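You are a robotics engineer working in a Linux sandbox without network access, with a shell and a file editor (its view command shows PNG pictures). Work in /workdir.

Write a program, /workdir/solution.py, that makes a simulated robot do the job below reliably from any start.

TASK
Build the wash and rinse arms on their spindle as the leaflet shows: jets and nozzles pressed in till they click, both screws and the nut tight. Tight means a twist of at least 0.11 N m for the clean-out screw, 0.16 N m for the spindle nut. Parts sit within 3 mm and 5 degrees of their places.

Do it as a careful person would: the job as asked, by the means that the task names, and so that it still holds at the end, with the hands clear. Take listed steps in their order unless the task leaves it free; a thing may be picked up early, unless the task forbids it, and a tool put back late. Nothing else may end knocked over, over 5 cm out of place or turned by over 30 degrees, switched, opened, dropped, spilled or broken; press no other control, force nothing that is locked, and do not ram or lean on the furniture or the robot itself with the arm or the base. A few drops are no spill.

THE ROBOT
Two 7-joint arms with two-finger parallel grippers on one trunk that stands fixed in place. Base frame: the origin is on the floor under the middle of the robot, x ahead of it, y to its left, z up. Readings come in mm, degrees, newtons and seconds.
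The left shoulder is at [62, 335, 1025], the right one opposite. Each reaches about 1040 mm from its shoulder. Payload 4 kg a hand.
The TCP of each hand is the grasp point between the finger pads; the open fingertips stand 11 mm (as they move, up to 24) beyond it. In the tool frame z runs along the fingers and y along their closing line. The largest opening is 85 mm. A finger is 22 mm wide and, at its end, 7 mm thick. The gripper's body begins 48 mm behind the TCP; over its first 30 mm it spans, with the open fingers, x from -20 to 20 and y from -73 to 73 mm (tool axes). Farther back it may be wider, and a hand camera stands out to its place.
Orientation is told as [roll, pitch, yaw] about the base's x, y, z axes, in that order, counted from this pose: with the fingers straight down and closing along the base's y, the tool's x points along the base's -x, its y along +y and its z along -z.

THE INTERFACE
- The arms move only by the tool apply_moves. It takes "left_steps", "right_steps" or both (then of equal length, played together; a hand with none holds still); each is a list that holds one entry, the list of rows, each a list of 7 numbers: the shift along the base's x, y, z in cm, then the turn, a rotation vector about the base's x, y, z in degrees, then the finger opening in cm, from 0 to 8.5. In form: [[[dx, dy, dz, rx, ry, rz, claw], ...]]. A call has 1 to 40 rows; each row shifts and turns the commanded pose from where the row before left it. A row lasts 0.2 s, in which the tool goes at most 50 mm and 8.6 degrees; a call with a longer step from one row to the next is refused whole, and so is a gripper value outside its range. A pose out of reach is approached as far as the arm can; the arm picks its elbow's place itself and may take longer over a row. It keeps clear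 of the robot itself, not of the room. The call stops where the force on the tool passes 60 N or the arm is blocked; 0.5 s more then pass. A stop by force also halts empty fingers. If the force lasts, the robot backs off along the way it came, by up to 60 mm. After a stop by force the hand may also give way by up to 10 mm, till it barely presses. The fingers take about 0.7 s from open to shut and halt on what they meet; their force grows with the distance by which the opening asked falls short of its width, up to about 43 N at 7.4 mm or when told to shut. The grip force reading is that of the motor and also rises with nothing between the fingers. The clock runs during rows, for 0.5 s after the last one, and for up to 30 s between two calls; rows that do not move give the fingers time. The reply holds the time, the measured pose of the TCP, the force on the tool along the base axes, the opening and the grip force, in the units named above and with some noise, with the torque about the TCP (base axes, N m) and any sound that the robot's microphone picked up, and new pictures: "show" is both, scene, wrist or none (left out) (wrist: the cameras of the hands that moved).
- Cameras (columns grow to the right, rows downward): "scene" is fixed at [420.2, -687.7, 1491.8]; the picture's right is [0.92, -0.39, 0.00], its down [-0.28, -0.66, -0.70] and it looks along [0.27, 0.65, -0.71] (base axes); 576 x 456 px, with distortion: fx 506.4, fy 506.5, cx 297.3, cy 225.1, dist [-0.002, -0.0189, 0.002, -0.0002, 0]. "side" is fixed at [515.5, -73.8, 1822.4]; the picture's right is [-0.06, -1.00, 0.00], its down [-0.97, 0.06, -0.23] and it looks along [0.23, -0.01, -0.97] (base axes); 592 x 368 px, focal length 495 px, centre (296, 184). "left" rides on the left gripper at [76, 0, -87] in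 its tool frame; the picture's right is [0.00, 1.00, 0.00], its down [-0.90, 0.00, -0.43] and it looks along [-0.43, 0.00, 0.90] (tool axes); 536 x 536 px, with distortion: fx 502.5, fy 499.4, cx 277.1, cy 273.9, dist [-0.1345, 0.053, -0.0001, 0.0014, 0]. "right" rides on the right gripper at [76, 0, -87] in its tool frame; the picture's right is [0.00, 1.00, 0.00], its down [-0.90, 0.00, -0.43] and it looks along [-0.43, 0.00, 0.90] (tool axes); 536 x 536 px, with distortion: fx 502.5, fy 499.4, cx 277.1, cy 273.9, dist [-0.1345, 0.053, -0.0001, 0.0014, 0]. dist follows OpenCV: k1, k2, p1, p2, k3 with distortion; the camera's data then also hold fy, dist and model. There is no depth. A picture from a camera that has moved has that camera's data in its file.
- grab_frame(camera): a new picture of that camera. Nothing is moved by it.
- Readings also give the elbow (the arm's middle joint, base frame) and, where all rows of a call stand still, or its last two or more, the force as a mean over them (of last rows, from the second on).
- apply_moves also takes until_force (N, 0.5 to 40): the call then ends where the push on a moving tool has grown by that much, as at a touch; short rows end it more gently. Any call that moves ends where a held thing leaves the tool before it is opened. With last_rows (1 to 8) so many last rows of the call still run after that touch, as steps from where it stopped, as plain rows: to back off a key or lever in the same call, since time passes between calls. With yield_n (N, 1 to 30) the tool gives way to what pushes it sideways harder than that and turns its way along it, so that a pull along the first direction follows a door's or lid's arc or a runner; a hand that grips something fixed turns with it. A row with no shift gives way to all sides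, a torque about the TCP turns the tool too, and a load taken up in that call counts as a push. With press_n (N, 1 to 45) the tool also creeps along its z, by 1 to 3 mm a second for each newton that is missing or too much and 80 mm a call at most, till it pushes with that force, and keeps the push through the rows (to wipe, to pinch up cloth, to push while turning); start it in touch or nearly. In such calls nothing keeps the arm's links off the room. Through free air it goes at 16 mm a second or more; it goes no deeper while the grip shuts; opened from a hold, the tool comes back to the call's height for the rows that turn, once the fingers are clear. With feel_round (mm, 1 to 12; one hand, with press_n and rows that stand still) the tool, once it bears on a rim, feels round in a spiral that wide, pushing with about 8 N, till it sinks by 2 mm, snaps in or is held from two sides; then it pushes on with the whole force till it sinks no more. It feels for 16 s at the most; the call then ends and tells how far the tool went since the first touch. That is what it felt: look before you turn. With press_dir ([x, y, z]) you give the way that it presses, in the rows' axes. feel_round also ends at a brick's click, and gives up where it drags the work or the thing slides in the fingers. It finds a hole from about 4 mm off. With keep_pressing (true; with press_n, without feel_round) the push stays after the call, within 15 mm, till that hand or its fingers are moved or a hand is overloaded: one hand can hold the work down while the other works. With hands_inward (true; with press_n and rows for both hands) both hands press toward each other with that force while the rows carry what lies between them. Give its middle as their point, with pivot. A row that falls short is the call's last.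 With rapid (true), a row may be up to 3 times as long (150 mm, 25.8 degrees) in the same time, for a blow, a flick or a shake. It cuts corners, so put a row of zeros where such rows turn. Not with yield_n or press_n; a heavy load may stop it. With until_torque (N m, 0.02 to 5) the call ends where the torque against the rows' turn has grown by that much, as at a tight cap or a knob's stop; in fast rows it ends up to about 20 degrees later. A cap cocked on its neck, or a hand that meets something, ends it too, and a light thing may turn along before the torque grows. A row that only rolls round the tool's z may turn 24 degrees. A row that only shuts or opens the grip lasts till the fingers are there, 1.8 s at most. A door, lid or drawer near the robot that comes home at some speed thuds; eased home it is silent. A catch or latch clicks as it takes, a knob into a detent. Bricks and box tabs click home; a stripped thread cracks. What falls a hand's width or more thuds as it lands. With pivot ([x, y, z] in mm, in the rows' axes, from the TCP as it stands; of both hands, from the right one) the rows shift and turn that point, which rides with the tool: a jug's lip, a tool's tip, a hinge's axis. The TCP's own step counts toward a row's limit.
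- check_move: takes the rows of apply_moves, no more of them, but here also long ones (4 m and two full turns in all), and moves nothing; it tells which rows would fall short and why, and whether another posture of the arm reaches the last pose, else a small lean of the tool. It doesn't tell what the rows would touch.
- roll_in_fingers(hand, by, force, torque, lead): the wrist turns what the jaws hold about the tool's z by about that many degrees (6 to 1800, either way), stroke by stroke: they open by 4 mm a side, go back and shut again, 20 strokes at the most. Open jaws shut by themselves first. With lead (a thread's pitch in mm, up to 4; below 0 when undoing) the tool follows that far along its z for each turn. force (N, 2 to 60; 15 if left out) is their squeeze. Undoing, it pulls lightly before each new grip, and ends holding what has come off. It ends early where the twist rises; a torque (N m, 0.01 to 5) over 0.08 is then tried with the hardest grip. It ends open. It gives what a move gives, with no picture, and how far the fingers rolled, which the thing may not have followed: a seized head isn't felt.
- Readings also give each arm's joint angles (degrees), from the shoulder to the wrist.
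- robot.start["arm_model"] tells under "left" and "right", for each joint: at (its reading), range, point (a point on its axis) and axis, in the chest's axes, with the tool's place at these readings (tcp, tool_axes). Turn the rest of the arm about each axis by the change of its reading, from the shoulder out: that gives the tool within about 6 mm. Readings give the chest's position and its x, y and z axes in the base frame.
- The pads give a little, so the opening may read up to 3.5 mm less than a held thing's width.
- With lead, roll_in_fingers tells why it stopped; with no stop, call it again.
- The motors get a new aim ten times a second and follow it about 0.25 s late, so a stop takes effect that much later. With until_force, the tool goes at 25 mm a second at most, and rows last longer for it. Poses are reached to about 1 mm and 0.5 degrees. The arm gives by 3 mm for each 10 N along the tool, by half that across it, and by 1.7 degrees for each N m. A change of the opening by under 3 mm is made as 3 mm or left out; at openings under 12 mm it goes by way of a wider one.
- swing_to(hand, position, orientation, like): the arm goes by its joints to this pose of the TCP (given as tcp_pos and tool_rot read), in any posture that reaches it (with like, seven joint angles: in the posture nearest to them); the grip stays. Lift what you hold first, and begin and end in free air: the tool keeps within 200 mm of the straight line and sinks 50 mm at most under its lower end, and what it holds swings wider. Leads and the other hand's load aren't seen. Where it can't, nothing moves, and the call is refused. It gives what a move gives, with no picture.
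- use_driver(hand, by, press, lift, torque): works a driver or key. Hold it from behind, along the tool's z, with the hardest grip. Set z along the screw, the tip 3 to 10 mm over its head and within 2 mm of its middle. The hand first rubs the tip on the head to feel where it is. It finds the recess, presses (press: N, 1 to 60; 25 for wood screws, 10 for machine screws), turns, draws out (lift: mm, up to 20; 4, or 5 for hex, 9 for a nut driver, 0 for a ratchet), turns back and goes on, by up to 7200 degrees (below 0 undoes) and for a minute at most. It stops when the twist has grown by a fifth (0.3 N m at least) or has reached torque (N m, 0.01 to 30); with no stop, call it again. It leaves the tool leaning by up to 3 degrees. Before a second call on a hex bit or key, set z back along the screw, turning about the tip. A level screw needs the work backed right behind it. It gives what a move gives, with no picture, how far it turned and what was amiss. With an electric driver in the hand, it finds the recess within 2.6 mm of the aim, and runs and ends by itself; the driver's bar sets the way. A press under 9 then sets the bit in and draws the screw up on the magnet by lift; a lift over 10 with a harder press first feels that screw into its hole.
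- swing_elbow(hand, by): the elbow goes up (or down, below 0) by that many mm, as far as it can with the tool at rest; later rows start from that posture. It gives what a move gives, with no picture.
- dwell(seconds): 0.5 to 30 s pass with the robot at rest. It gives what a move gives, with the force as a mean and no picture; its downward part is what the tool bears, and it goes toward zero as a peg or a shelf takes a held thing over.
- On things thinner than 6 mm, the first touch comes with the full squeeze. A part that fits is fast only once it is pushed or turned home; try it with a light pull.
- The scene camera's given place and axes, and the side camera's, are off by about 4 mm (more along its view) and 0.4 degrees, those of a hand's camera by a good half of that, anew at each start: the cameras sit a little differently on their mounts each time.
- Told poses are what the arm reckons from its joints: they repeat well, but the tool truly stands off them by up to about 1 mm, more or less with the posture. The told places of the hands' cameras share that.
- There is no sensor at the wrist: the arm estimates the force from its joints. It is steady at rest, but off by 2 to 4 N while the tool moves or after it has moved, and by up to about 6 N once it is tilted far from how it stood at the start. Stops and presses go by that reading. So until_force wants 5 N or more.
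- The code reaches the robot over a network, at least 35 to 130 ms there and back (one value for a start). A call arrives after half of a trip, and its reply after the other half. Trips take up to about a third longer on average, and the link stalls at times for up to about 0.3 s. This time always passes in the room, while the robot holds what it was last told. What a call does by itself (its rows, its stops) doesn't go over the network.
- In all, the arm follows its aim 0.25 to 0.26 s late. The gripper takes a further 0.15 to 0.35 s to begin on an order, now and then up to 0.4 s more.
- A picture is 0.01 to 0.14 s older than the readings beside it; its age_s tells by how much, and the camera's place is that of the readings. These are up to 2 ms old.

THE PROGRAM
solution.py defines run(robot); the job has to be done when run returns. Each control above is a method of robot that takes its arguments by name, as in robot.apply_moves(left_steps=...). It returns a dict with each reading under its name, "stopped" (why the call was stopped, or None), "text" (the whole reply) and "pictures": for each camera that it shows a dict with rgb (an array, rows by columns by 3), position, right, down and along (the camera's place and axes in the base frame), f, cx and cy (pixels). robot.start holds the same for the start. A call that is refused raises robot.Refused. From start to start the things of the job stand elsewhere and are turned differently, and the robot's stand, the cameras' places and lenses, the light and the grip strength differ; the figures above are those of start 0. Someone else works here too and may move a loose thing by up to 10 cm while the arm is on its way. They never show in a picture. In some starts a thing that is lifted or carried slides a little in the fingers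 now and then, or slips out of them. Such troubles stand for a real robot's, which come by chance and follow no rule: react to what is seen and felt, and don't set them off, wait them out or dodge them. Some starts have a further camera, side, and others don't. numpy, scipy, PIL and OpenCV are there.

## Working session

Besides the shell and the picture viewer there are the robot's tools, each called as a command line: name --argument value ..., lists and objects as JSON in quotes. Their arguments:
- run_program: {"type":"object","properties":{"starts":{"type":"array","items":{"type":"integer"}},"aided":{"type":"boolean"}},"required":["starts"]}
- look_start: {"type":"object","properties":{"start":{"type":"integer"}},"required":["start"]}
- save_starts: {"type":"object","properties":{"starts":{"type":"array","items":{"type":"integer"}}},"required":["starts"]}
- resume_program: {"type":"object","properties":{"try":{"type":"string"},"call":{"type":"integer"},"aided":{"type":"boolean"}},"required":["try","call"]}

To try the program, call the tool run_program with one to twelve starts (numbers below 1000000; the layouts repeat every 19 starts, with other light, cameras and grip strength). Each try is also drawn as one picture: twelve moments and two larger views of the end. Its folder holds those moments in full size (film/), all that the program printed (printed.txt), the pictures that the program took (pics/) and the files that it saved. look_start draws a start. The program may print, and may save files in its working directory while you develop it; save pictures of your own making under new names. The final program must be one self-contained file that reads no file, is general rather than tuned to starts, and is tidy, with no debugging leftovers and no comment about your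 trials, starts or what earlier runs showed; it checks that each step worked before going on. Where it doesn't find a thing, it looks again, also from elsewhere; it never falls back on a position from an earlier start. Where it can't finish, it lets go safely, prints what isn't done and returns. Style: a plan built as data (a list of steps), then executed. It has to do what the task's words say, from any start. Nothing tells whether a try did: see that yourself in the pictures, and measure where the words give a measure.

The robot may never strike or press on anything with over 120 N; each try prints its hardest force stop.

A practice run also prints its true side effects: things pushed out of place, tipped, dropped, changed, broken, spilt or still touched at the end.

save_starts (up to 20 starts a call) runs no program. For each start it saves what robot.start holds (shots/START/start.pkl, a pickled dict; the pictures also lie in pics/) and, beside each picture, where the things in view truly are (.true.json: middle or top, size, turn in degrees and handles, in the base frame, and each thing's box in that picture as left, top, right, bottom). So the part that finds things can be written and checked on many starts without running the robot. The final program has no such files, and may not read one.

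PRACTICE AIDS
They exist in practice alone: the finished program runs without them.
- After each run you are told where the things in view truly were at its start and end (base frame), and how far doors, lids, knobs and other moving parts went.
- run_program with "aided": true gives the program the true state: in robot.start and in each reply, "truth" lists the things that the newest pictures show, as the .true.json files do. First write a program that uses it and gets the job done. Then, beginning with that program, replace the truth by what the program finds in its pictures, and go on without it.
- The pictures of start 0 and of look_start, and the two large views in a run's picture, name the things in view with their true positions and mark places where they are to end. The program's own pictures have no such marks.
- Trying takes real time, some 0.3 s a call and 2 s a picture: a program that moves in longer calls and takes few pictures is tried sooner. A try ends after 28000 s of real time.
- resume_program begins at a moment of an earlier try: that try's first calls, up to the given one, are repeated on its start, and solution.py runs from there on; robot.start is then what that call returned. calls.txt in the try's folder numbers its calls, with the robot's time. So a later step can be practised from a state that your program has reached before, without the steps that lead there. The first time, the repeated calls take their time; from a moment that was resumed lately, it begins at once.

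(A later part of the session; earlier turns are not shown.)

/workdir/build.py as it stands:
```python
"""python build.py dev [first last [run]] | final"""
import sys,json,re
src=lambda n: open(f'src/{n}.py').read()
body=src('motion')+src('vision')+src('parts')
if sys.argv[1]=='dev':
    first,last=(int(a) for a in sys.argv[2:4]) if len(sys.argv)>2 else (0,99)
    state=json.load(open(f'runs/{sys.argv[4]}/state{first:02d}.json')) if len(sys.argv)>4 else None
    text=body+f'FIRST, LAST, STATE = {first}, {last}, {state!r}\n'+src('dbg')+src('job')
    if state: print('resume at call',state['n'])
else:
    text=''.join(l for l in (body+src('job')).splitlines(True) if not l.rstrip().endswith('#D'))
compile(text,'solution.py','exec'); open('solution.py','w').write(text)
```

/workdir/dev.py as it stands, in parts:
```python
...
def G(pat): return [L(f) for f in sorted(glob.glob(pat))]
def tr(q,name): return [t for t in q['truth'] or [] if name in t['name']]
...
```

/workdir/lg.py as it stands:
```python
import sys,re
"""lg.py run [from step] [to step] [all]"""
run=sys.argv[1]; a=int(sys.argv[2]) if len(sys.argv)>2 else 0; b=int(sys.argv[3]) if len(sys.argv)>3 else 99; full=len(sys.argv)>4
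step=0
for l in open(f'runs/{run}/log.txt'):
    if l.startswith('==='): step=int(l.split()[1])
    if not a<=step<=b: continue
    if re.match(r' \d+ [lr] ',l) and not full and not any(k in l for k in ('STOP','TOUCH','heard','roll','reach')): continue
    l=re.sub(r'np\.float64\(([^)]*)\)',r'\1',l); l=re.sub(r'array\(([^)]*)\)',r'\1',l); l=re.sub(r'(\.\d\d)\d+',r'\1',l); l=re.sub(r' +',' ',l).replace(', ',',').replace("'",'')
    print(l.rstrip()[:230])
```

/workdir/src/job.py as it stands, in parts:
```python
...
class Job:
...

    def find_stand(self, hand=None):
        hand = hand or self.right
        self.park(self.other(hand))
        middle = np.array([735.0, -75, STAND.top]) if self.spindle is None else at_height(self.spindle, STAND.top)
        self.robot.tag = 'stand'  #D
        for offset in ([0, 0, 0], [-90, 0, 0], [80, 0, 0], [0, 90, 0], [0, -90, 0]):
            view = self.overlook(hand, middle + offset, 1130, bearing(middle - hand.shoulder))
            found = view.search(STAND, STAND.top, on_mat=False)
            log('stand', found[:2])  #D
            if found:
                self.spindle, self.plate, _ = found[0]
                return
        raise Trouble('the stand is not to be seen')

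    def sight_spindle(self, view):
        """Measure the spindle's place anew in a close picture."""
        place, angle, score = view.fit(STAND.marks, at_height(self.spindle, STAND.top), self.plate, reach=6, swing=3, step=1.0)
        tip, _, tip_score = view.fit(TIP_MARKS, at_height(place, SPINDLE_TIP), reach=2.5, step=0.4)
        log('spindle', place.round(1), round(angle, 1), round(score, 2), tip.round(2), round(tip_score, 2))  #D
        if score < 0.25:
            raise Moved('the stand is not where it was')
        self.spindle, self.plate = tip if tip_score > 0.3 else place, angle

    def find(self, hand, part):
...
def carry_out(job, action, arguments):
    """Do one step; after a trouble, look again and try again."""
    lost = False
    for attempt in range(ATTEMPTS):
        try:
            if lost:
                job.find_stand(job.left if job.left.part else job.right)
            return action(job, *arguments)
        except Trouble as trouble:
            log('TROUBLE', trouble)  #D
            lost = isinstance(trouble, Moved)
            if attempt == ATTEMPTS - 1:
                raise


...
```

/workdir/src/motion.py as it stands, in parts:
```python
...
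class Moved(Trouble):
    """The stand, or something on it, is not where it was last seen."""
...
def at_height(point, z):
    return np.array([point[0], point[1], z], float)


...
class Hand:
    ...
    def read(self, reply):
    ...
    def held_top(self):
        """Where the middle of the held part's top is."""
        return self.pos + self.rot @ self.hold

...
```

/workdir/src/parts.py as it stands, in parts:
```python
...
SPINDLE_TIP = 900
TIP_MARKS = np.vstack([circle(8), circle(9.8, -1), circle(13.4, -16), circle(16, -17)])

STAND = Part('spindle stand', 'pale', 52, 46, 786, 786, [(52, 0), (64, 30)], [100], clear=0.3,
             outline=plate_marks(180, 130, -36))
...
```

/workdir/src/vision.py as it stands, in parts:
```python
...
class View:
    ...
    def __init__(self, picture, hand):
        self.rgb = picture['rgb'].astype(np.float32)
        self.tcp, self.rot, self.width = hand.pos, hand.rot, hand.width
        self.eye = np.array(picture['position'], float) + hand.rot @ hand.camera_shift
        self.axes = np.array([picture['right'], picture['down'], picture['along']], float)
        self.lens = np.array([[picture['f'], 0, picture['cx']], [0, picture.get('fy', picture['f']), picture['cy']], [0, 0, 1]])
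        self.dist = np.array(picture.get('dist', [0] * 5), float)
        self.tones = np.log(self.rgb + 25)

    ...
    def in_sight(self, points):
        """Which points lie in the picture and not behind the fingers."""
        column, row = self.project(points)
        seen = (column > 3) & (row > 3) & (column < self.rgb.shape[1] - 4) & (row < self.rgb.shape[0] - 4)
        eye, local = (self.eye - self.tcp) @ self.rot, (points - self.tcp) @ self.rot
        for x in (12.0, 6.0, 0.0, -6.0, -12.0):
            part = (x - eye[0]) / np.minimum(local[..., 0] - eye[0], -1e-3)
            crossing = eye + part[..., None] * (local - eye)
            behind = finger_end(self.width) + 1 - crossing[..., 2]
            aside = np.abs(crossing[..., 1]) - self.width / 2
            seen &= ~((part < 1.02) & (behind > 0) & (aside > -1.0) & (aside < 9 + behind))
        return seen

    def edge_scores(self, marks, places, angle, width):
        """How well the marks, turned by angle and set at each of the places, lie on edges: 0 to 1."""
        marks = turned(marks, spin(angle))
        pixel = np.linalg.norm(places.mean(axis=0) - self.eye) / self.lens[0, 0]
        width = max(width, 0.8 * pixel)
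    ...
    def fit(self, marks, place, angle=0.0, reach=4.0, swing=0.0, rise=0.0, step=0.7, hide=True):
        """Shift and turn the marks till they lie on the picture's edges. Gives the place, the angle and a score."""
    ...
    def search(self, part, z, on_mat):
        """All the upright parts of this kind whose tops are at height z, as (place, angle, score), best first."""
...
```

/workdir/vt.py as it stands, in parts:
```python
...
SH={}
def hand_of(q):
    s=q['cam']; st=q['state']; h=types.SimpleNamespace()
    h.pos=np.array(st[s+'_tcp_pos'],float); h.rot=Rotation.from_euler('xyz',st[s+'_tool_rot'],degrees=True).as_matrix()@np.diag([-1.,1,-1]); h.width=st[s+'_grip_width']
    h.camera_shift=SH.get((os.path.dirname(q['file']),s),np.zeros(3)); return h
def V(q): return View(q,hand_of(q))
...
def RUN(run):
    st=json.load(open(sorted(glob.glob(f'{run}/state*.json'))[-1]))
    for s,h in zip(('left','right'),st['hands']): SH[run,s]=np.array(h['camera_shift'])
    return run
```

View /workdir/start0/pics/000_scene.png

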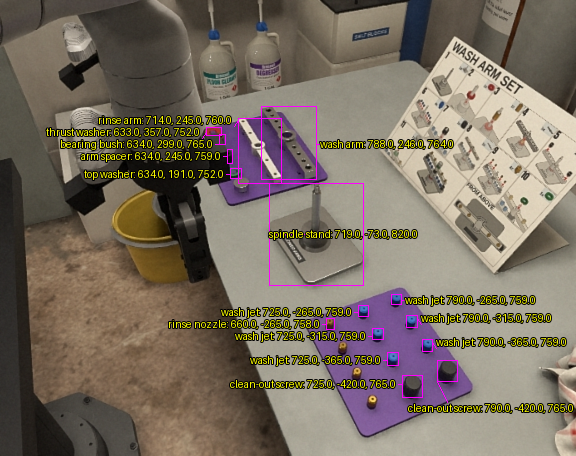

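View /workdir/v/m.png

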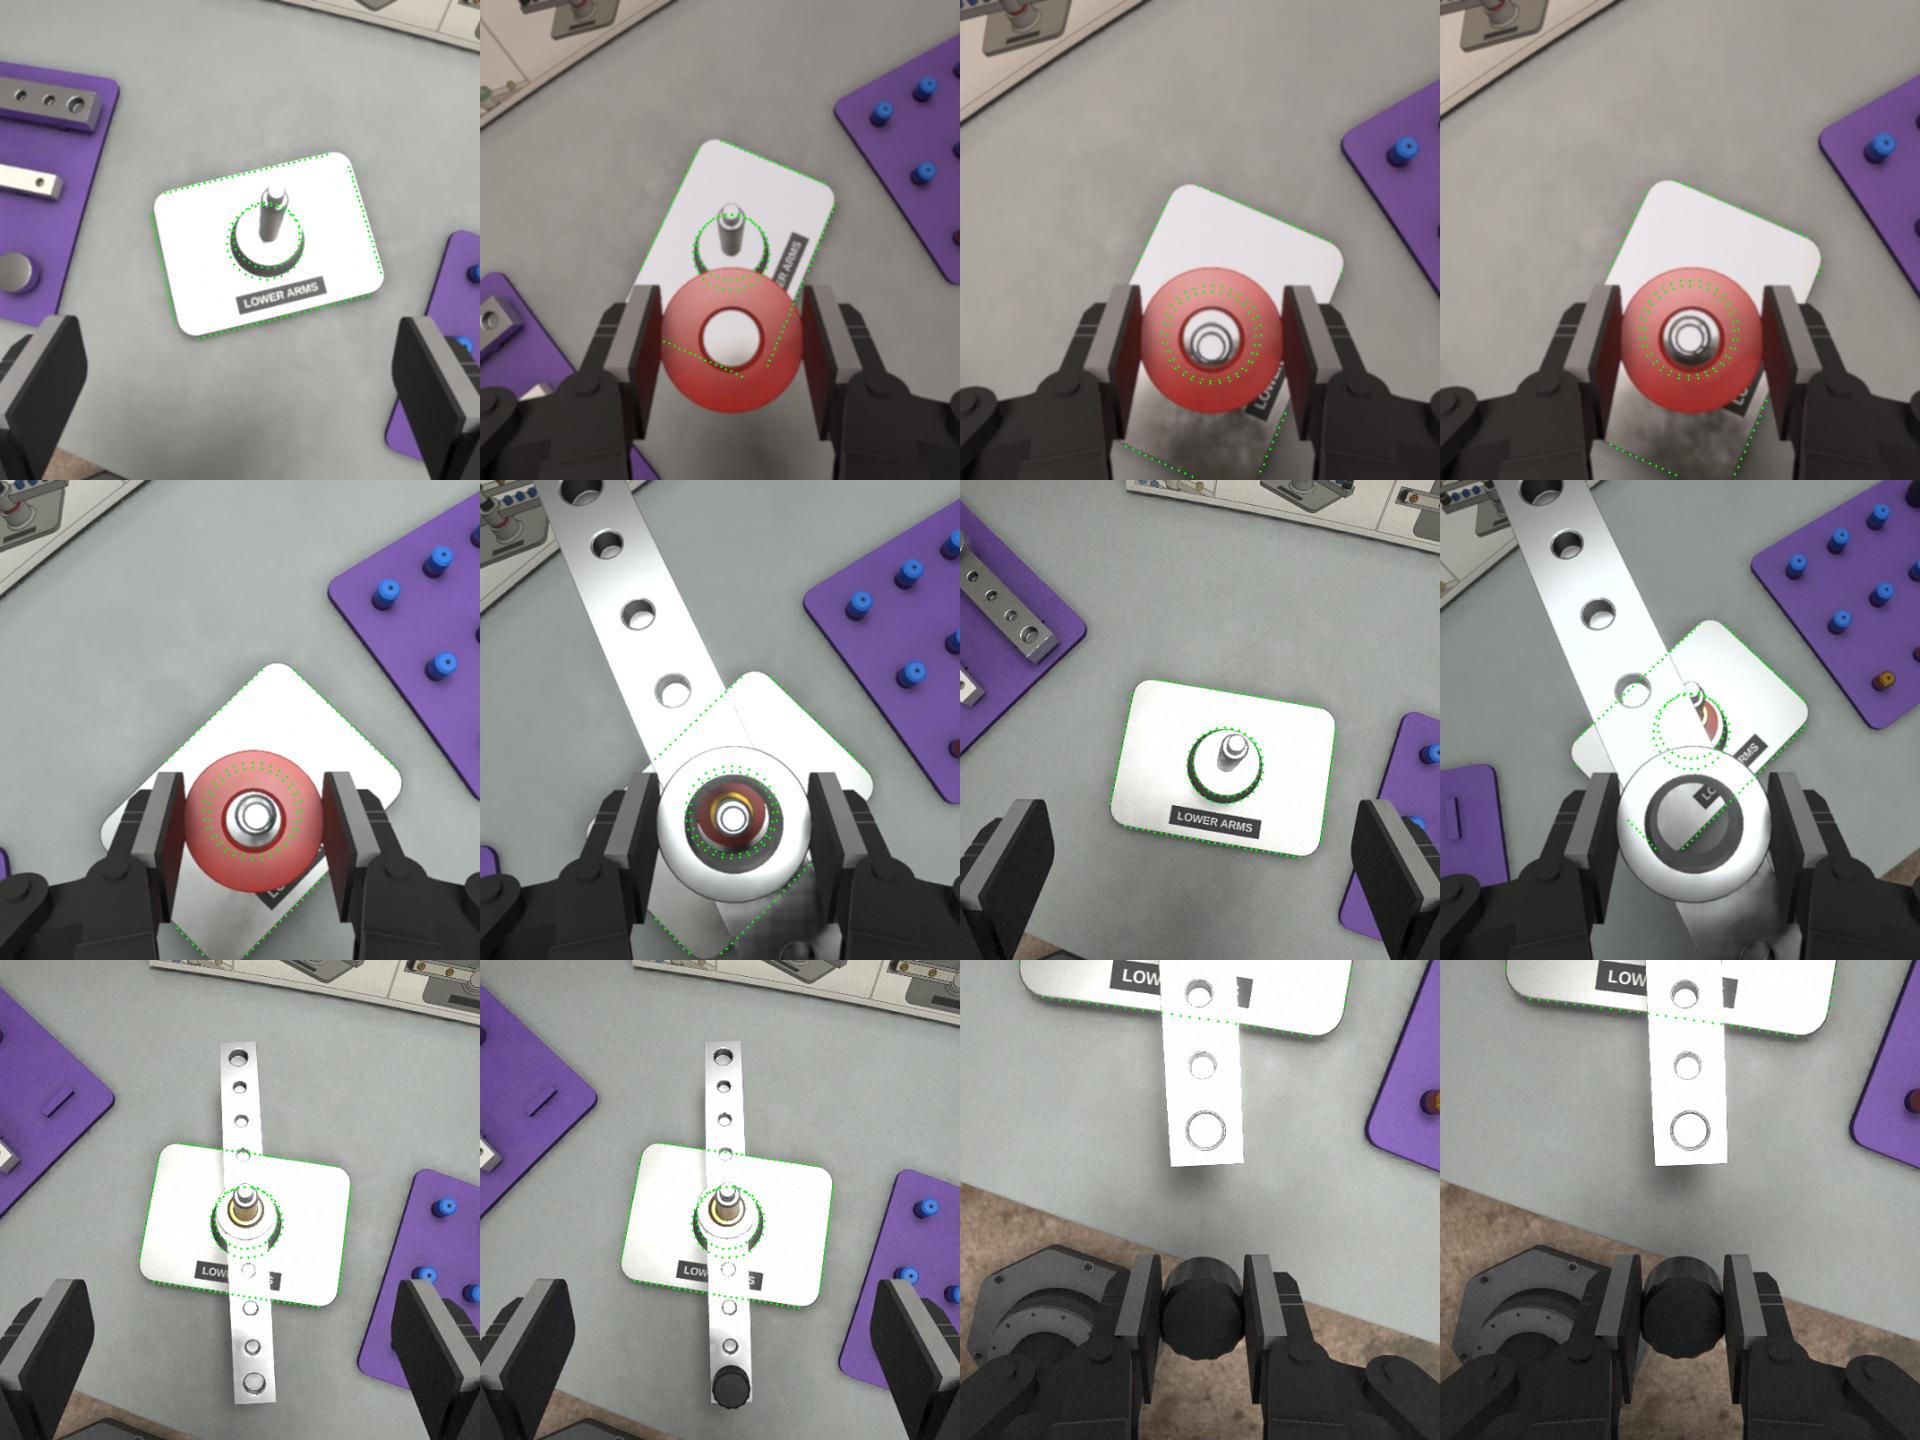

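```bash
cd /workdir && cat dev.py && python lg.py 018_start3 5 6 all | cut -c1-200
```

```text
import pickle,cv2,numpy as np,glob,os
def L(f):
    q=pickle.load(open(f,'rb')); q['rgb']=cv2.imdecode(np.frombuffer(q['png'],np.uint8),1)[...,::-1].copy(); q['file']=f; return q
def G(pat): return [L(f) for f in sorted(glob.glob(pat))]
def tr(q,name): return [t for t in q['truth'] or [] if name in t['name']]
def sheet(ims,cols,w,out='v/m.png',bgr=False):
    ims=[cv2.resize(np.ascontiguousarray(i if bgr else i[...,::-1]),(w,int(i.shape[0]*w/i.shape[1])),interpolation=cv2.INTER_AREA if w<i.shape[1] else cv2.INTER_CUBIC) for i in ims]
    H=max(i.shape[0] for i in ims); rows=(len(ims)+cols-1)//cols; M=np.zeros((rows*H,cols*w,3),np.uint8)
    for k,i in enumerate(ims): M[k//cols*H:k//cols*H+i.shape[0],k%cols*w:k%cols*w+w]=i
    cv2.imwrite(out,M)
=== 5 clean-out screw call 71 t=115.7
 72 l 8 [589.8,245.3,1050.0] [0.3,35.0,-179.7] F[-0.9,-2.7,-1.9] Tz0.18 w85.1 t118.6/140
 73 r 13 [710.5,13.6,880.8] [0.2,10.1,-159.2] F[0.3,1.0,0.7] Tz0.07 w0.0 t122.2/143
 74 r 9 {until_force: 7} [709.9,14.1,835.7] [0.2,10.1,-159.2] F[-0.3,1.4,0.6] Tz-0.05 w0.0 t124.6/145
 75 r 28 {until_force: 14} [627.8,-98.2,836.2] [0.2,10.0,-159.7] F[-3.8,3.2,0.6] Tz-0.09 w0.0 t132.3/166
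 76 r 4 [626.4,-93.4,886.2] [0.1,10.0,-159.7] F[-1.0,1.7,0.1] Tz-0.1 w0.0 t133.7/168
 77 r 5 [665.8,-108.1,1035.1] [0.2,34.6,-159.2] F[-1.5,1.4,-0.9] Tz-0.24 w85.1 t135.3/169
plate [730.1 -82.9 786. ] -83.4 0.44
arm wash arm -156.7 0.47 expected -159.4
 TRUE wash arm [728.0,-85.0,811.0] 23.0 0 [795.0,828.0]
 TRUE spindle stand [729.0,-85.0,820.0] -83.0 0 [740.0,900.0]
 79 r 7 [599.5,-344.9,1030.0] [-0.2,35.2,-179.9] F[-1.0,1.9,0.2] Tz-0.14 w85.1 t138.0/172
find clean-out screw [([727.3,-419.2],0,0.48),([792.5,-419.0],0,0.45)]
 81 r 9 [732.0,-419.3,823.7] [-0.1,15.2,179.9] F[-1.0,0.6,0.4] Tz0.02 w36.5 t140.7/175
near [ 725.23 -419.59 781. ] 0.0 0.3 1.0
 TRUE clean-out screw [725.0,-420.0,765.0] -90.0 0 [748.0,781.0]
 83 r 1 [728.1,-419.8,812.1] [-0.1,15.2,179.8] F[-1.0,0.9,-0.2] Tz-0.1 w36.5 t141.5/176
 84 r 5 {until_force: 9} [727.9,-419.5,793.2] [-0.1,15.2,179.9] F[0.3,0.7,1.2] Tz-0.09 w36.5 t143.1/178
 85 r 1 [727.8,-419.5,793.1] [-0.1,15.2,179.8] F[0.0,0.9,0.3] Tz-0.11 w26.0 t144.7/179
 86 r 6 [728.0,-419.2,837.6] [0.1,14.5,179.9] F[-2.4,1.7,-0.1] Tz0.04 w26.0 t146.4/182
held clean-out screw shift [0.7 0.64 0. ] 0.31 [ 726. -418.6 825.5]
 TRUE clean-out screw [725.0,-420.0,810.0] -90.0 1 [793.0,826.0]
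 88 r 14 [564.6,-151.9,898.3] [0.1,15.0,-159.2] F[-0.8,1.8,2.4] Tz0.01 w26.0 t149.9/186
held clean-out screw shift [-1.01 -0.64 0. ] 0.38 [ 561.9 -153. 886.2]
 TRUE clean-out screw [562.0,-153.0,870.0] -69.0 0 [854.0,887.0]
hole [727.8 -84.3 828. ] -156.8 0.54 [ 612.21 -134.42 823. ] [ 0.2 -0.5 0. ] 0.44
 TRUE wash arm [728.0,-85.0,811.0] 23.0 0 [795.0,828.0]
 90 r 3 [615.6,-133.5,889.7] [0.1,14.9,-159.2] F[-1.8,0.7,1.6] Tz-0.09 w26.0 t151.3/188
 91 r 4 [614.7,-133.2,871.3] [0.1,14.9,-159.2] F[-0.4,2.2,1.5] Tz-0.03 w26.0 t152.7/190
 92 r 1 [615.2,-133.7,871.9] [0.1,15.0,-159.2] F[-0.4,2.1,1.5] Tz-0.02 w26.0 t153.5/191
 93 r 1 [615.1,-133.5,870.7] [0.1,15.0,-159.2] F[-1.4,1.8,2.0] Tz-0.02 w26.0 t154.2/192
miss [ 0.16 -0.14 35.62]
 94 r 14 {until_force: 6} [614.1,-133.6,853.6] [0.1,14.9,-159.2] F[-0.2,0.3,0.4] Tz0.05 w26.0 t157.2/196 TOUCH
 95 r 6 {until_force: 6} [614.1,-133.7,853.5] [0.1,14.9,-159.3] F[-0.6,-0.3,1.0] Tz0.01 w26.0 t158.3/199 TOUCH
entered -1.6 [-0.9 -0.3 18.4]
 TRUE clean-out screw [612.0,-135.0,825.0] -69.0 4 [808.0,843.0]
 TRUE wash arm [729.0,-85.0,813.0] 23.0 4 [787.0,839.0]
 97 r 1 [615.2,-133.1,853.0] [0.1,14.9,-159.3] F[0.3,-0.8,1.2] Tz0.06 w38.4 t159.6/202
 98 r 2 [612.4,-134.8,857.6] [-0.2,0.3,-159.4] F[-0.2,0.3,-1.1] Tz0.01 w38.4 t160.6/202
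 TRUE clean-out screw [614.0,-135.0,833.0] -69.0 0 [816.0,849.0]
 TRUE wash arm [729.0,-85.0,811.0] 23.0 0 [795.0,828.0]
 100 r roll {by: 1440,force: 15,torque: 0.25,lead: 2.0} [613.3,-134.7,852.4] [-0.8,-0.2,10.4] F[-1.5,1.4,1.2] Tz0.02 w38.4 t226.1/317 fingers rolled: 910.0|strokes: 6
 101 r roll {by: 1440,force: 15,torque: 0.25,lead: 2.0} [612.4,-131.2,851.8] [-0.3,0.1,71.2] F[-0.3,-0.3,-0.9] Tz0.06 w38.0 t252.9/369 fingers rolled: 144.0|strokes: 3 STOP the twist at the wrist rose
 102 r 4 [611.7,-132.0,921.8] [-0.3,0.1,71.2] F[0.0,0.8,-0.8] Tz0.17 w38.0 t254.3/371
 103 r 6 [611.9,-132.5,921.6] [0.6,0.2,-172.9] F[-1.7,0.9,1.4] Tz0.0 w38.0 t256.4/373
 104 r 8 [666.4,-106.8,1035.1] [-0.4,34.7,-159.5] F[0.1,1.3,-0.5] Tz0.02 w85.1 t258.8/375
plate [730.2 -82.9 786. ] -83.5 0.44
arm wash arm -157.4 0.44 expected -156.8
 TRUE wash arm [729.0,-84.0,811.0] 23.0 0 [795.0,828.0]
 TRUE spindle stand [729.0,-85.0,820.0] -83.0 0 [740.0,900.0]
 TRUE clean-out screw [612.0,-132.0,827.0] -70.0 0 [810.0,843.0]
=== 6 clean-out screw call 105 t=258.8
 106 r 5 [626.9,-87.9,880.8] [-0.3,9.8,-159.4] F[-0.9,3.3,1.5] Tz0.04 w0.0 t261.2/379
 107 r 9 {until_force: 7} [626.8,-88.3,835.1] [-0.3,9.8,-159.4] F[-2.6,2.4,0.3] Tz0.1 w0.0 t263.6/381
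 108 r 35 {until_force: 14} [775.1,-171.2,835.7] [0.1,10.1,-159.4] F[-2.7,0.8,-1.0] Tz-0.21 w0.0 t273.3/416
 109 r 4 [770.7,-173.5,885.7] [0.1,10.1,-159.3] F[-1.2,-0.1,-1.0] Tz-0.21 w0.0 t274.7/418
 110 r 7 [666.0,-107.5,1035.1] [0.1,35.1,-159.4] F[0.0,2.2,-0.8] Tz-0.39 w85.1 t277.2/421
plate [730.2 -82.9 786. ] -83.2 0.42
arm wash arm -43.2 0.4 expected -44.4
 TRUE wash arm [729.0,-86.0,811.0] 137.0 0 [795.0,828.0]
 TRUE spindle stand [729.0,-85.0,820.0] -83.0 0 [740.0,900.0]
 112 r 7 [688.5,7.5,880.7] [0.3,10.1,-159.4] F[-2.6,0.8,0.8] Tz0.02 w0.0 t280.6/426
 113 r 9 {until_force: 7} [688.1,7.2,834.8] [-0.2,9.7,-159.5] F[-0.9,1.0,0.8] Tz-0.09 w0.0 t282.9/429
 114 r 24 {until_force: 14} [627.7,-98.3,836.0] [-0.2,9.9,-159.5] F[0.3,3.0,0.3] Tz0.0 w0.0 t289.6/452
 115 r 4 [627.5,-93.0,886.3] [-0.2,10.0,-159.5] F[-3.0,-0.1,-2.1] Tz-0.18 w0.0 t291.0/455
 116 r 5 [666.2,-108.1,1034.7] [0.3,35.0,-159.3] F[-1.5,2.2,0.1] Tz-0.33 w85.1 t292.5/456
plate [730.6 -82.5 786. ] -83.3 0.45
arm wash arm 23.0 0.46 expected 20.6
 TRUE wash arm [729.0,-86.0,811.0] -157.0 0 [795.0,828.0]
 TRUE spindle stand [729.0,-85.0,820.0] -83.0 0 [740.0,900.0]
 118 r 7 [599.7,-344.4,1030.4] [0.3,35.2,-179.5] F[-0.8,1.8,-0.8] Tz-0.13 w85.1 t295.4/461
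find clean-out screw [([792.5,-419.0],0,0.46)]
 120 r 10 [796.9,-418.7,823.1] [-0.3,15.0,-180.0] F[-1.3,0.9,-0.1] Tz-0.03 w36.5 t298.8/465
near [ 789.88 -419.94 781. ] 0.0 0.28 1.0
 TRUE clean-out screw [790.0,-420.0,765.0] -90.0 0 [748.0,781.0]
 122 r 1 [793.2,-419.5,812.2] [-0.3,15.1,-180.0] F[-0.4,1.4,-0.4] Tz0.0 w36.9 t299.6/466
 123 r 5 {until_force: 9} [793.3,-420.1,793.2] [0.1,14.8,-179.9] F[-1.5,0.7,0.8] Tz0.03 w36.5 t301.2/467
 124 r 1 [793.4,-419.9,793.3] [0.1,14.8,-179.9] F[-1.4,0.7,1.0] Tz0.03 w26.0 t302.6/469
 125 r 6 [793.0,-419.4,838.5] [0.2,14.8,-179.9] F[-0.9,-0.8,-0.9] Tz-0.03 w26.0 t304.5/472
held clean-out screw shift [1.58 0.25 0. ] 0.35 [ 791.1 -419.2 826.2]
 TRUE clean-out screw [790.0,-420.0,810.0] -90.0 0 [794.0,827.0]
 127 r 15 [564.5,-150.9,898.1] [0.0,15.1,-159.3] F[-1.9,1.3,1.2] Tz0.0 w26.0 t308.2/478
held clean-out screw shift [-1.27 0.31 0. ] 0.38 [ 561.4 -151.5 885.8]
 TRUE clean-out screw [561.0,-152.0,870.0] -69.0 0 [853.0,886.0]
hole [728.9 -84.9 828. ] 22.9 0.5 [ 612.97 -134.21 823. ] [ 0.2 -0.3 0. ] 0.42
 TRUE wash arm [729.0,-86.0,811.0] -157.0 0 [795.0,828.0]
 129 r 3 [615.5,-133.9,889.9] [0.0,15.0,-159.4] F[-1.5,2.2,-0.1] Tz-0.12 w26.0 t309.6/481
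 130 r 4 [616.1,-134.0,872.0] [0.0,15.1,-159.4] F[-2.2,1.1,1.0] Tz-0.12 w26.0 t311.0/484
 131 r 1 [616.1,-133.5,871.4] [0.0,15.0,-159.4] F[-0.5,0.5,-0.2] Tz-0.02 w26.0 t311.8/485
miss [-2.00e-02 1.20e-01 3.61e+01]
 132 r 15 {until_force: 6} [615.2,-133.8,856.7] [0.0,14.9,-159.4] F[-0.9,1.0,-1.9] Tz-0.05 w26.0 t314.4/490 TOUCH
 133 r 7 {until_force: 6} [615.0,-133.8,855.5] [0.0,14.8,-159.4] F[-2.4,-1.0,1.3] Tz0.1 w26.0 t315.6/492 TOUCH
 134 r 7 {until_force: 6} [615.0,-134.3,855.0] [0.0,15.0,-159.4] F[-2.1,1.3,1.0] Tz-0.09 w26.0 t316.7/495 TOUCH
entered -0.3 [-1.1 -0.7 19.7]
 TRUE clean-out screw [612.0,-136.0,827.0] -69.0 3 [810.0,844.0]
 TRUE wash arm [729.0,-85.0,812.0] -157.0 3 [788.0,836.0]
 136 r 1 [616.4,-133.9,855.1] [0.0,15.0,-159.4] F[0.1,2.3,0.4] Tz-0.14 w38.4 t318.0/498
 137 r 2 [612.3,-134.5,856.8] [0.0,0.0,-159.8] F[-1.3,-0.5,0.4] Tz0.12 w38.4 t318.9/498
 TRUE clean-out screw [614.0,-135.0,833.0] -70.0 0 [816.0,849.0]
 TRUE wash arm [729.0,-85.0,811.0] -157.0 0 [795.0,828.0]
 139 r roll {by: 1440,force: 15,torque: 0.25,lead: 2.0} [613.5,-136.3,851.8] [0.5,0.1,9.9] F[-1.7,-0.6,0.1] Tz0.07 w38.4 t383.1/619 fingers rolled: 910.0|strokes: 6
 140 r roll {by: 1440,force: 15,torque: 0.25,lead: 2.0} [611.1,-133.6,851.0] [0.6,-0.4,70.8] F[0.8,-0.6,-1.8] Tz0.14 w38.0 t410.2/669 fingers rolled: 144.0|strokes: 3 STOP the twist at the wrist rose 
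 141 r 4 [611.2,-133.6,921.3] [0.6,-0.3,70.8] F[-1.0,0.7,-0.9] Tz0.05 w38.0 t411.5/671
 142 r 6 [611.7,-133.3,921.3] [-0.6,-0.8,-172.4] F[-0.5,0.6,-1.4] Tz0.0 w38.0 t413.8/673
 143 r 8 [666.0,-107.8,1034.7] [0.3,35.1,-159.4] F[-2.3,1.2,-1.2] Tz-0.21 w84.7 t415.9/675
plate [730.1 -83.2 786. ] -83.4 0.43
arm wash arm 22.3 0.43 expected 22.9
 TRUE wash arm [729.0,-84.0,811.0] -158.0 0 [795.0,828.0]
 TRUE spindle stand [729.0,-85.0,820.0] -83.0 0 [740.0,900.0]
 TRUE clean-out screw [612.0,-131.0,827.0] -71.0 0 [810.0,843.0]
```

```bash
cd /workdir && python - <<'E'
import re
p='src/vision.py'; s=open(p).read()
s=s.replace("""        self.tcp, self.rot, self.width = hand.pos, hand.rot, hand.width
""","""        self.tcp, self.rot, self.width = hand.pos, hand.rot, hand.width
        self.load = (hand.held_top(), hand.part.diameter / 2) if hand.part else None
""")
s=s.replace('''"""Which points lie in the picture and not behind the fingers."""''','''"""Which points lie in the picture, and not behind the fingers or what they hold."""''')
s=s.replace("""(aside > -1.0) & (aside < 9 + behind))
        return seen
""","""(aside > -1.0) & (aside < 9 + behind))
        if self.load:
            top, radius = self.load
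            crossing = self.eye + (points - self.eye) * (top[2] - self.eye[2]) / (points[..., 2:] - self.eye[2])
            seen &= (points[..., 2] > top[2] - 8) | (np.linalg.norm(crossing - top, axis=-1) > radius + 1)
        return seen
""")
open(p,'w').write(s)
p='vt.py'; s=open(p).read()
s=s.replace("h.camera_shift=SH.get","h.part=None; h.camera_shift=SH.get")
open(p,'w').write(s)
E
cat > t20.py <<'E'
from vt import *
import time
for run in sorted(glob.glob('runs/018_*')):
    RUN(run)
    for q in G(f'{run}/p*_r_stand.pkl')+G(f'{run}/p*_r_arm.pkl')+G(f'{run}/p*_l_placed.pkl'):
        v=V(q); STAND.clear=0.1; t=time.time()
        f=v.search(STAND,STAND.top,False); T=tr(q,'stand')[0]
        print(q['file'][5:],T['centre'][:2],T['yaw'],[(p[:2].round().tolist(),round(a),round(s,2)) for p,a,s in f[:3]],round(time.time()-t,1))
E
python t20.py
```

```text
018_start1/p012_r_stand.pkl [752.0, -86.0] -55.0 [([755.0, -87.0], -55, 0.49), ([807.0, 96.0], -86, 0.12), ([723.0, -99.0], 91, 0.11)] 2.1
018_start10/p012_r_stand.pkl [717.0, -100.0] -79.0 [([717.0, -99.0], -79, 0.46), ([696.0, -103.0], -79, 0.21), ([670.0, -47.0], -16, 0.16)] 2.2
018_start10/p095_r_arm.pkl [717.0, -100.0] -79.0 [([717.0, -99.0], -79, 0.35), ([692.0, -167.0], 0, 0.22), ([671.0, -108.0], -80, 0.17)] 1.9
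018_start10/p123_r_arm.pkl [717.0, -100.0] -79.0 [([717.0, -99.0], -79, 0.36), ([692.0, -166.0], 0, 0.23), ([684.0, -105.0], -79, 0.18)] 2.0
018_start10/p129_r_arm.pkl [717.0, -100.0] -79.0 [([717.0, -99.0], -79, 0.35), ([696.0, -128.0], 11, 0.21), ([688.0, -89.0], 12, 0.18)] 1.8
018_start10/p135_r_arm.pkl [717.0, -100.0] -79.0 [([717.0, -99.0], -79, 0.35), ([692.0, -166.0], 0, 0.22), ([672.0, -66.0], 24, 0.15)] 1.9
018_start10/p164_r_arm.pkl [717.0, -100.0] -79.0 [([717.0, -99.0], -79, 0.35), ([692.0, -166.0], 0, 0.22), ([673.0, -65.0], 32, 0.14)] 1.9
018_start10/p031_l_placed.pkl [717.0, -100.0] -79.0 [([718.0, -100.0], -79, 0.54), ([691.0, -93.0], 11, 0.17), ([671.0, -110.0], -77, 0.15)] 2.3
018_start10/p050_l_placed.pkl [717.0, -100.0] -79.0 [([718.0, -100.0], -79, 0.53), ([688.0, -81.0], 11, 0.24), ([695.0, -115.0], 11, 0.17)] 2.4
018_start10/p088_l_placed.pkl [717.0, -100.0] -79.0 [([718.0, -100.0], -79, 0.41), ([746.0, -95.0], -80, 0.18), ([686.0, -106.0], -81, 0.17)] 2.3
018_start3/p012_r_stand.pkl [729.0, -85.0] -83.0 [([730.0, -83.0], -83, 0.56), ([705.0, -88.0], 7, 0.16), ([699.0, -144.0], 29, 0.14)] 2.1
018_start3/p078_r_arm.pkl [729.0, -85.0] -83.0 [([730.0, -83.0], -83, 0.44), ([703.0, -86.0], -83, 0.19), ([762.0, -79.0], -82, 0.18)] 1.9
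018_start3/p105_r_arm.pkl [729.0, -85.0] -83.0 [([730.0, -83.0], -83, 0.44), ([686.0, -90.0], -81, 0.17), ([764.0, -78.0], -80, 0.16)] 1.9
018_start3/p111_r_arm.pkl [729.0, -85.0] -83.0 [([730.0, -83.0], -83, 0.42), ([702.0, -62.0], 7, 0.23), ([699.0, -89.0], -78, 0.16)] 2.0
018_start3/p117_r_arm.pkl [729.0, -85.0] -83.0 [([731.0, -82.0], -83, 0.45), ([689.0, -56.0], 19, 0.15), ([683.0, -31.0], -73, 0.14)] 1.9
018_start3/p144_r_arm.pkl [729.0, -85.0] -83.0 [([730.0, -83.0], -83, 0.43), ([700.0, -87.0], -83, 0.19), ([686.0, -47.0], 25, 0.15)] 1.8
018_start3/p034_l_placed.pkl [729.0, -85.0] -83.0 [([729.0, -84.0], -83, 0.49), ([703.0, -81.0], 6, 0.17), ([679.0, -94.0], -76, 0.13)] 2.1
018_start3/p052_l_placed.pkl [729.0, -85.0] -83.0 [([729.0, -84.0], -83, 0.5), ([706.0, -111.0], 6, 0.22), ([700.0, -88.0], -84, 0.19)] 2.0
018_start3/p071_l_placed.pkl [729.0, -85.0] -83.0 [([729.0, -85.0], -84, 0.41), ([702.0, -75.0], 6, 0.19), ([693.0, -96.0], -74, 0.14)] 2.0
018_start6/p012_r_stand.pkl [707.0, -62.0] -64.0 [([707.0, -62.0], -64, 0.49), ([684.0, -73.0], -64, 0.19), ([648.0, -27.0], -1, 0.14)] 2.1
018_start6/p076_r_arm.pkl [707.0, -62.0] -64.0 [([707.0, -63.0], -64, 0.36), ([679.0, -76.0], -67, 0.17), ([648.0, -30.0], -54, 0.15)] 1.9
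018_start6/p101_r_arm.pkl [707.0, -62.0] -64.0 [([707.0, -62.0], -64, 0.36), ([677.0, -76.0], -64, 0.17), ([648.0, -29.0], -54, 0.15)] 2.1
018_start6/p107_r_arm.pkl [707.0, -62.0] -64.0 [([706.0, -62.0], -64, 0.36), ([672.0, -51.0], 25, 0.21), ([677.0, -75.0], -64, 0.18)] 2.0
018_start6/p113_r_arm.pkl [707.0, -62.0] -64.0 [([707.0, -62.0], -64, 0.37), ([680.0, -74.0], -67, 0.17), ([648.0, -26.0], 3, 0.14)] 1.9
018_start6/p139_r_arm.pkl [707.0, -62.0] -64.0 [([707.0, -62.0], -64, 0.36), ([648.0, -29.0], -54, 0.16), ([673.0, -70.0], 82, 0.15)] 1.9
018_start6/p032_l_placed.pkl [707.0, -62.0] -64.0 [([708.0, -62.0], -65, 0.48), ([688.0, -71.0], -64, 0.21), ([663.0, -86.0], -61, 0.14)] 2.2
018_start6/p049_l_placed.pkl [707.0, -62.0] -64.0 [([709.0, -62.0], -64, 0.49), ([688.0, -77.0], 26, 0.18), ([677.0, -55.0], 26, 0.18)] 1.9
018_start6/p069_l_placed.pkl [707.0, -62.0] -64.0 [([709.0, -62.0], -64, 0.38), ([678.0, -58.0], 26, 0.18), ([687.0, -77.0], 26, 0.17)] 2.1
```

```bash
cd /workdir && python - <<'E'
p='src/job.py'; s=open(p).read()
s=s.replace("""        place, angle, score = view.fit(STAND.marks, at_height(self.spindle, STAND.top), self.plate, reach=6, swing=3, step=1.0)
        tip, _, tip_score = view.fit(TIP_MARKS, at_height(place, SPINDLE_TIP), reach=2.5, step=0.4)
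""","""        place, angle, score = view.fit(STAND.marks, at_height(self.spindle, STAND.top), self.plate, reach=6, swing=3, step=1.0)
        tip, _, tip_score = view.fit(TIP_MARKS, at_height(self.spindle, SPINDLE_TIP), reach=4.5, step=0.4, hide=False)
""")
s=s.replace("""        if score < 0.25:
            raise Moved('the stand is not where it was')
        self.spindle, self.plate = tip if tip_score > 0.3 else place, angle
""","""        if tip_score < 0.3 or score < 0.15:
            raise Moved('the stand is not where it was')
        self.spindle = tip
""")
s=s.replace("""    def find_stand(self, hand=None):
        hand = hand or self.right
""","""    def find_stand(self):
        hand = self.right
""")
s=s.replace("job.find_stand(job.left if job.left.part else job.right)","job.find_stand()")
open(p,'w').write(s)
p='src/parts.py'; s=open(p).read()
s=s.replace("[100], clear=0.3,","[100], clear=0.27,")
open(p,'w').write(s)
E
python build.py dev 6 12 018_start3
```

```text
resume at call 105
```

resume_program --try "018_start3" --call 105 --aided true

```text
start 3: the program ran to its end; ended at 660 s after 234 calls; force stops 0; side effects: none; picture: runs/019_start3/film.png
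truly, at the start (base frame, mm): spindle stand middle [729.0, -85.0, 820.0], turned -83.0 degrees; thrust washer middle [658.0, 345.0, 752.0], turned -90.0 degrees; bearing bush middle [657.0, 287.0, 765.0], turned -90.0 degrees; wash arm middle [811.0, 232.0, 764.0], turned -90.0 degrees; arm spacer middle [657.0, 233.0, 759.0], turned -90.0 degrees; rinse arm middle [737.0, 233.0, 760.0], turned -90.0 degrees; top washer middle [657.0, 179.0, 752.0], turned -90.0 degrees; clean-out screw middle [790.0, -420.0, 765.0], turned -90.0 degrees; clean-out screw middle [725.0, -420.0, 765.0], turned -90.0 degrees; wash jet middle [790.0, -265.0, 759.0], turned -90.0 degrees; wash jet middle [790.0, -315.0, 759.0], turned -90.0 degrees; wash jet middle [790.0, -365.0, 759.0], turned -90.0 degrees; wash jet middle [725.0, -265.0, 759.0], turned -90.0 degrees; wash jet middle [725.0, -315.0, 759.0], turned -90.0 degrees; wash jet middle [725.0, -365.0, 759.0], turned -90.0 degrees; rinse nozzle middle [660.0, -265.0, 758.0], turned -90.0 degrees
truly, at the end (base frame, mm): spindle stand middle [729.0, -85.0, 820.0], turned -83.0 degrees; thrust washer middle [729.0, -85.0, 790.0], turned -88.0 degrees; bearing bush middle [729.0, -85.0, 812.0], turned -82.0 degrees; wash arm middle [730.0, -85.0, 811.0], turned 23.0 degrees; arm spacer middle [657.0, 233.0, 759.0], turned -90.0 degrees; rinse arm middle [737.0, 233.0, 760.0], turned -90.0 degrees; top washer middle [657.0, 179.0, 752.0], turned -90.0 degrees; clean-out screw middle [846.0, -35.0, 827.0], turned 111.0 degrees; clean-out screw middle [614.0, -134.0, 827.0], turned -69.0 degrees; wash jet middle [638.0, -124.0, 824.0], turned -69.0 degrees; wash jet middle [689.0, -102.0, 824.0], turned -70.0 degrees;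 wash jet middle [663.0, -113.0, 824.0], turned -70.0 degrees; wash jet middle [822.0, -45.0, 824.0], turned 114.0 degrees; wash jet middle [770.0, -67.0, 824.0], turned 113.0 degrees; wash jet middle [796.0, -56.0, 824.0], turned 114.0 degrees; rinse nozzle middle [660.0, -265.0, 758.0], turned -90.0 degrees
The arms are built.
```

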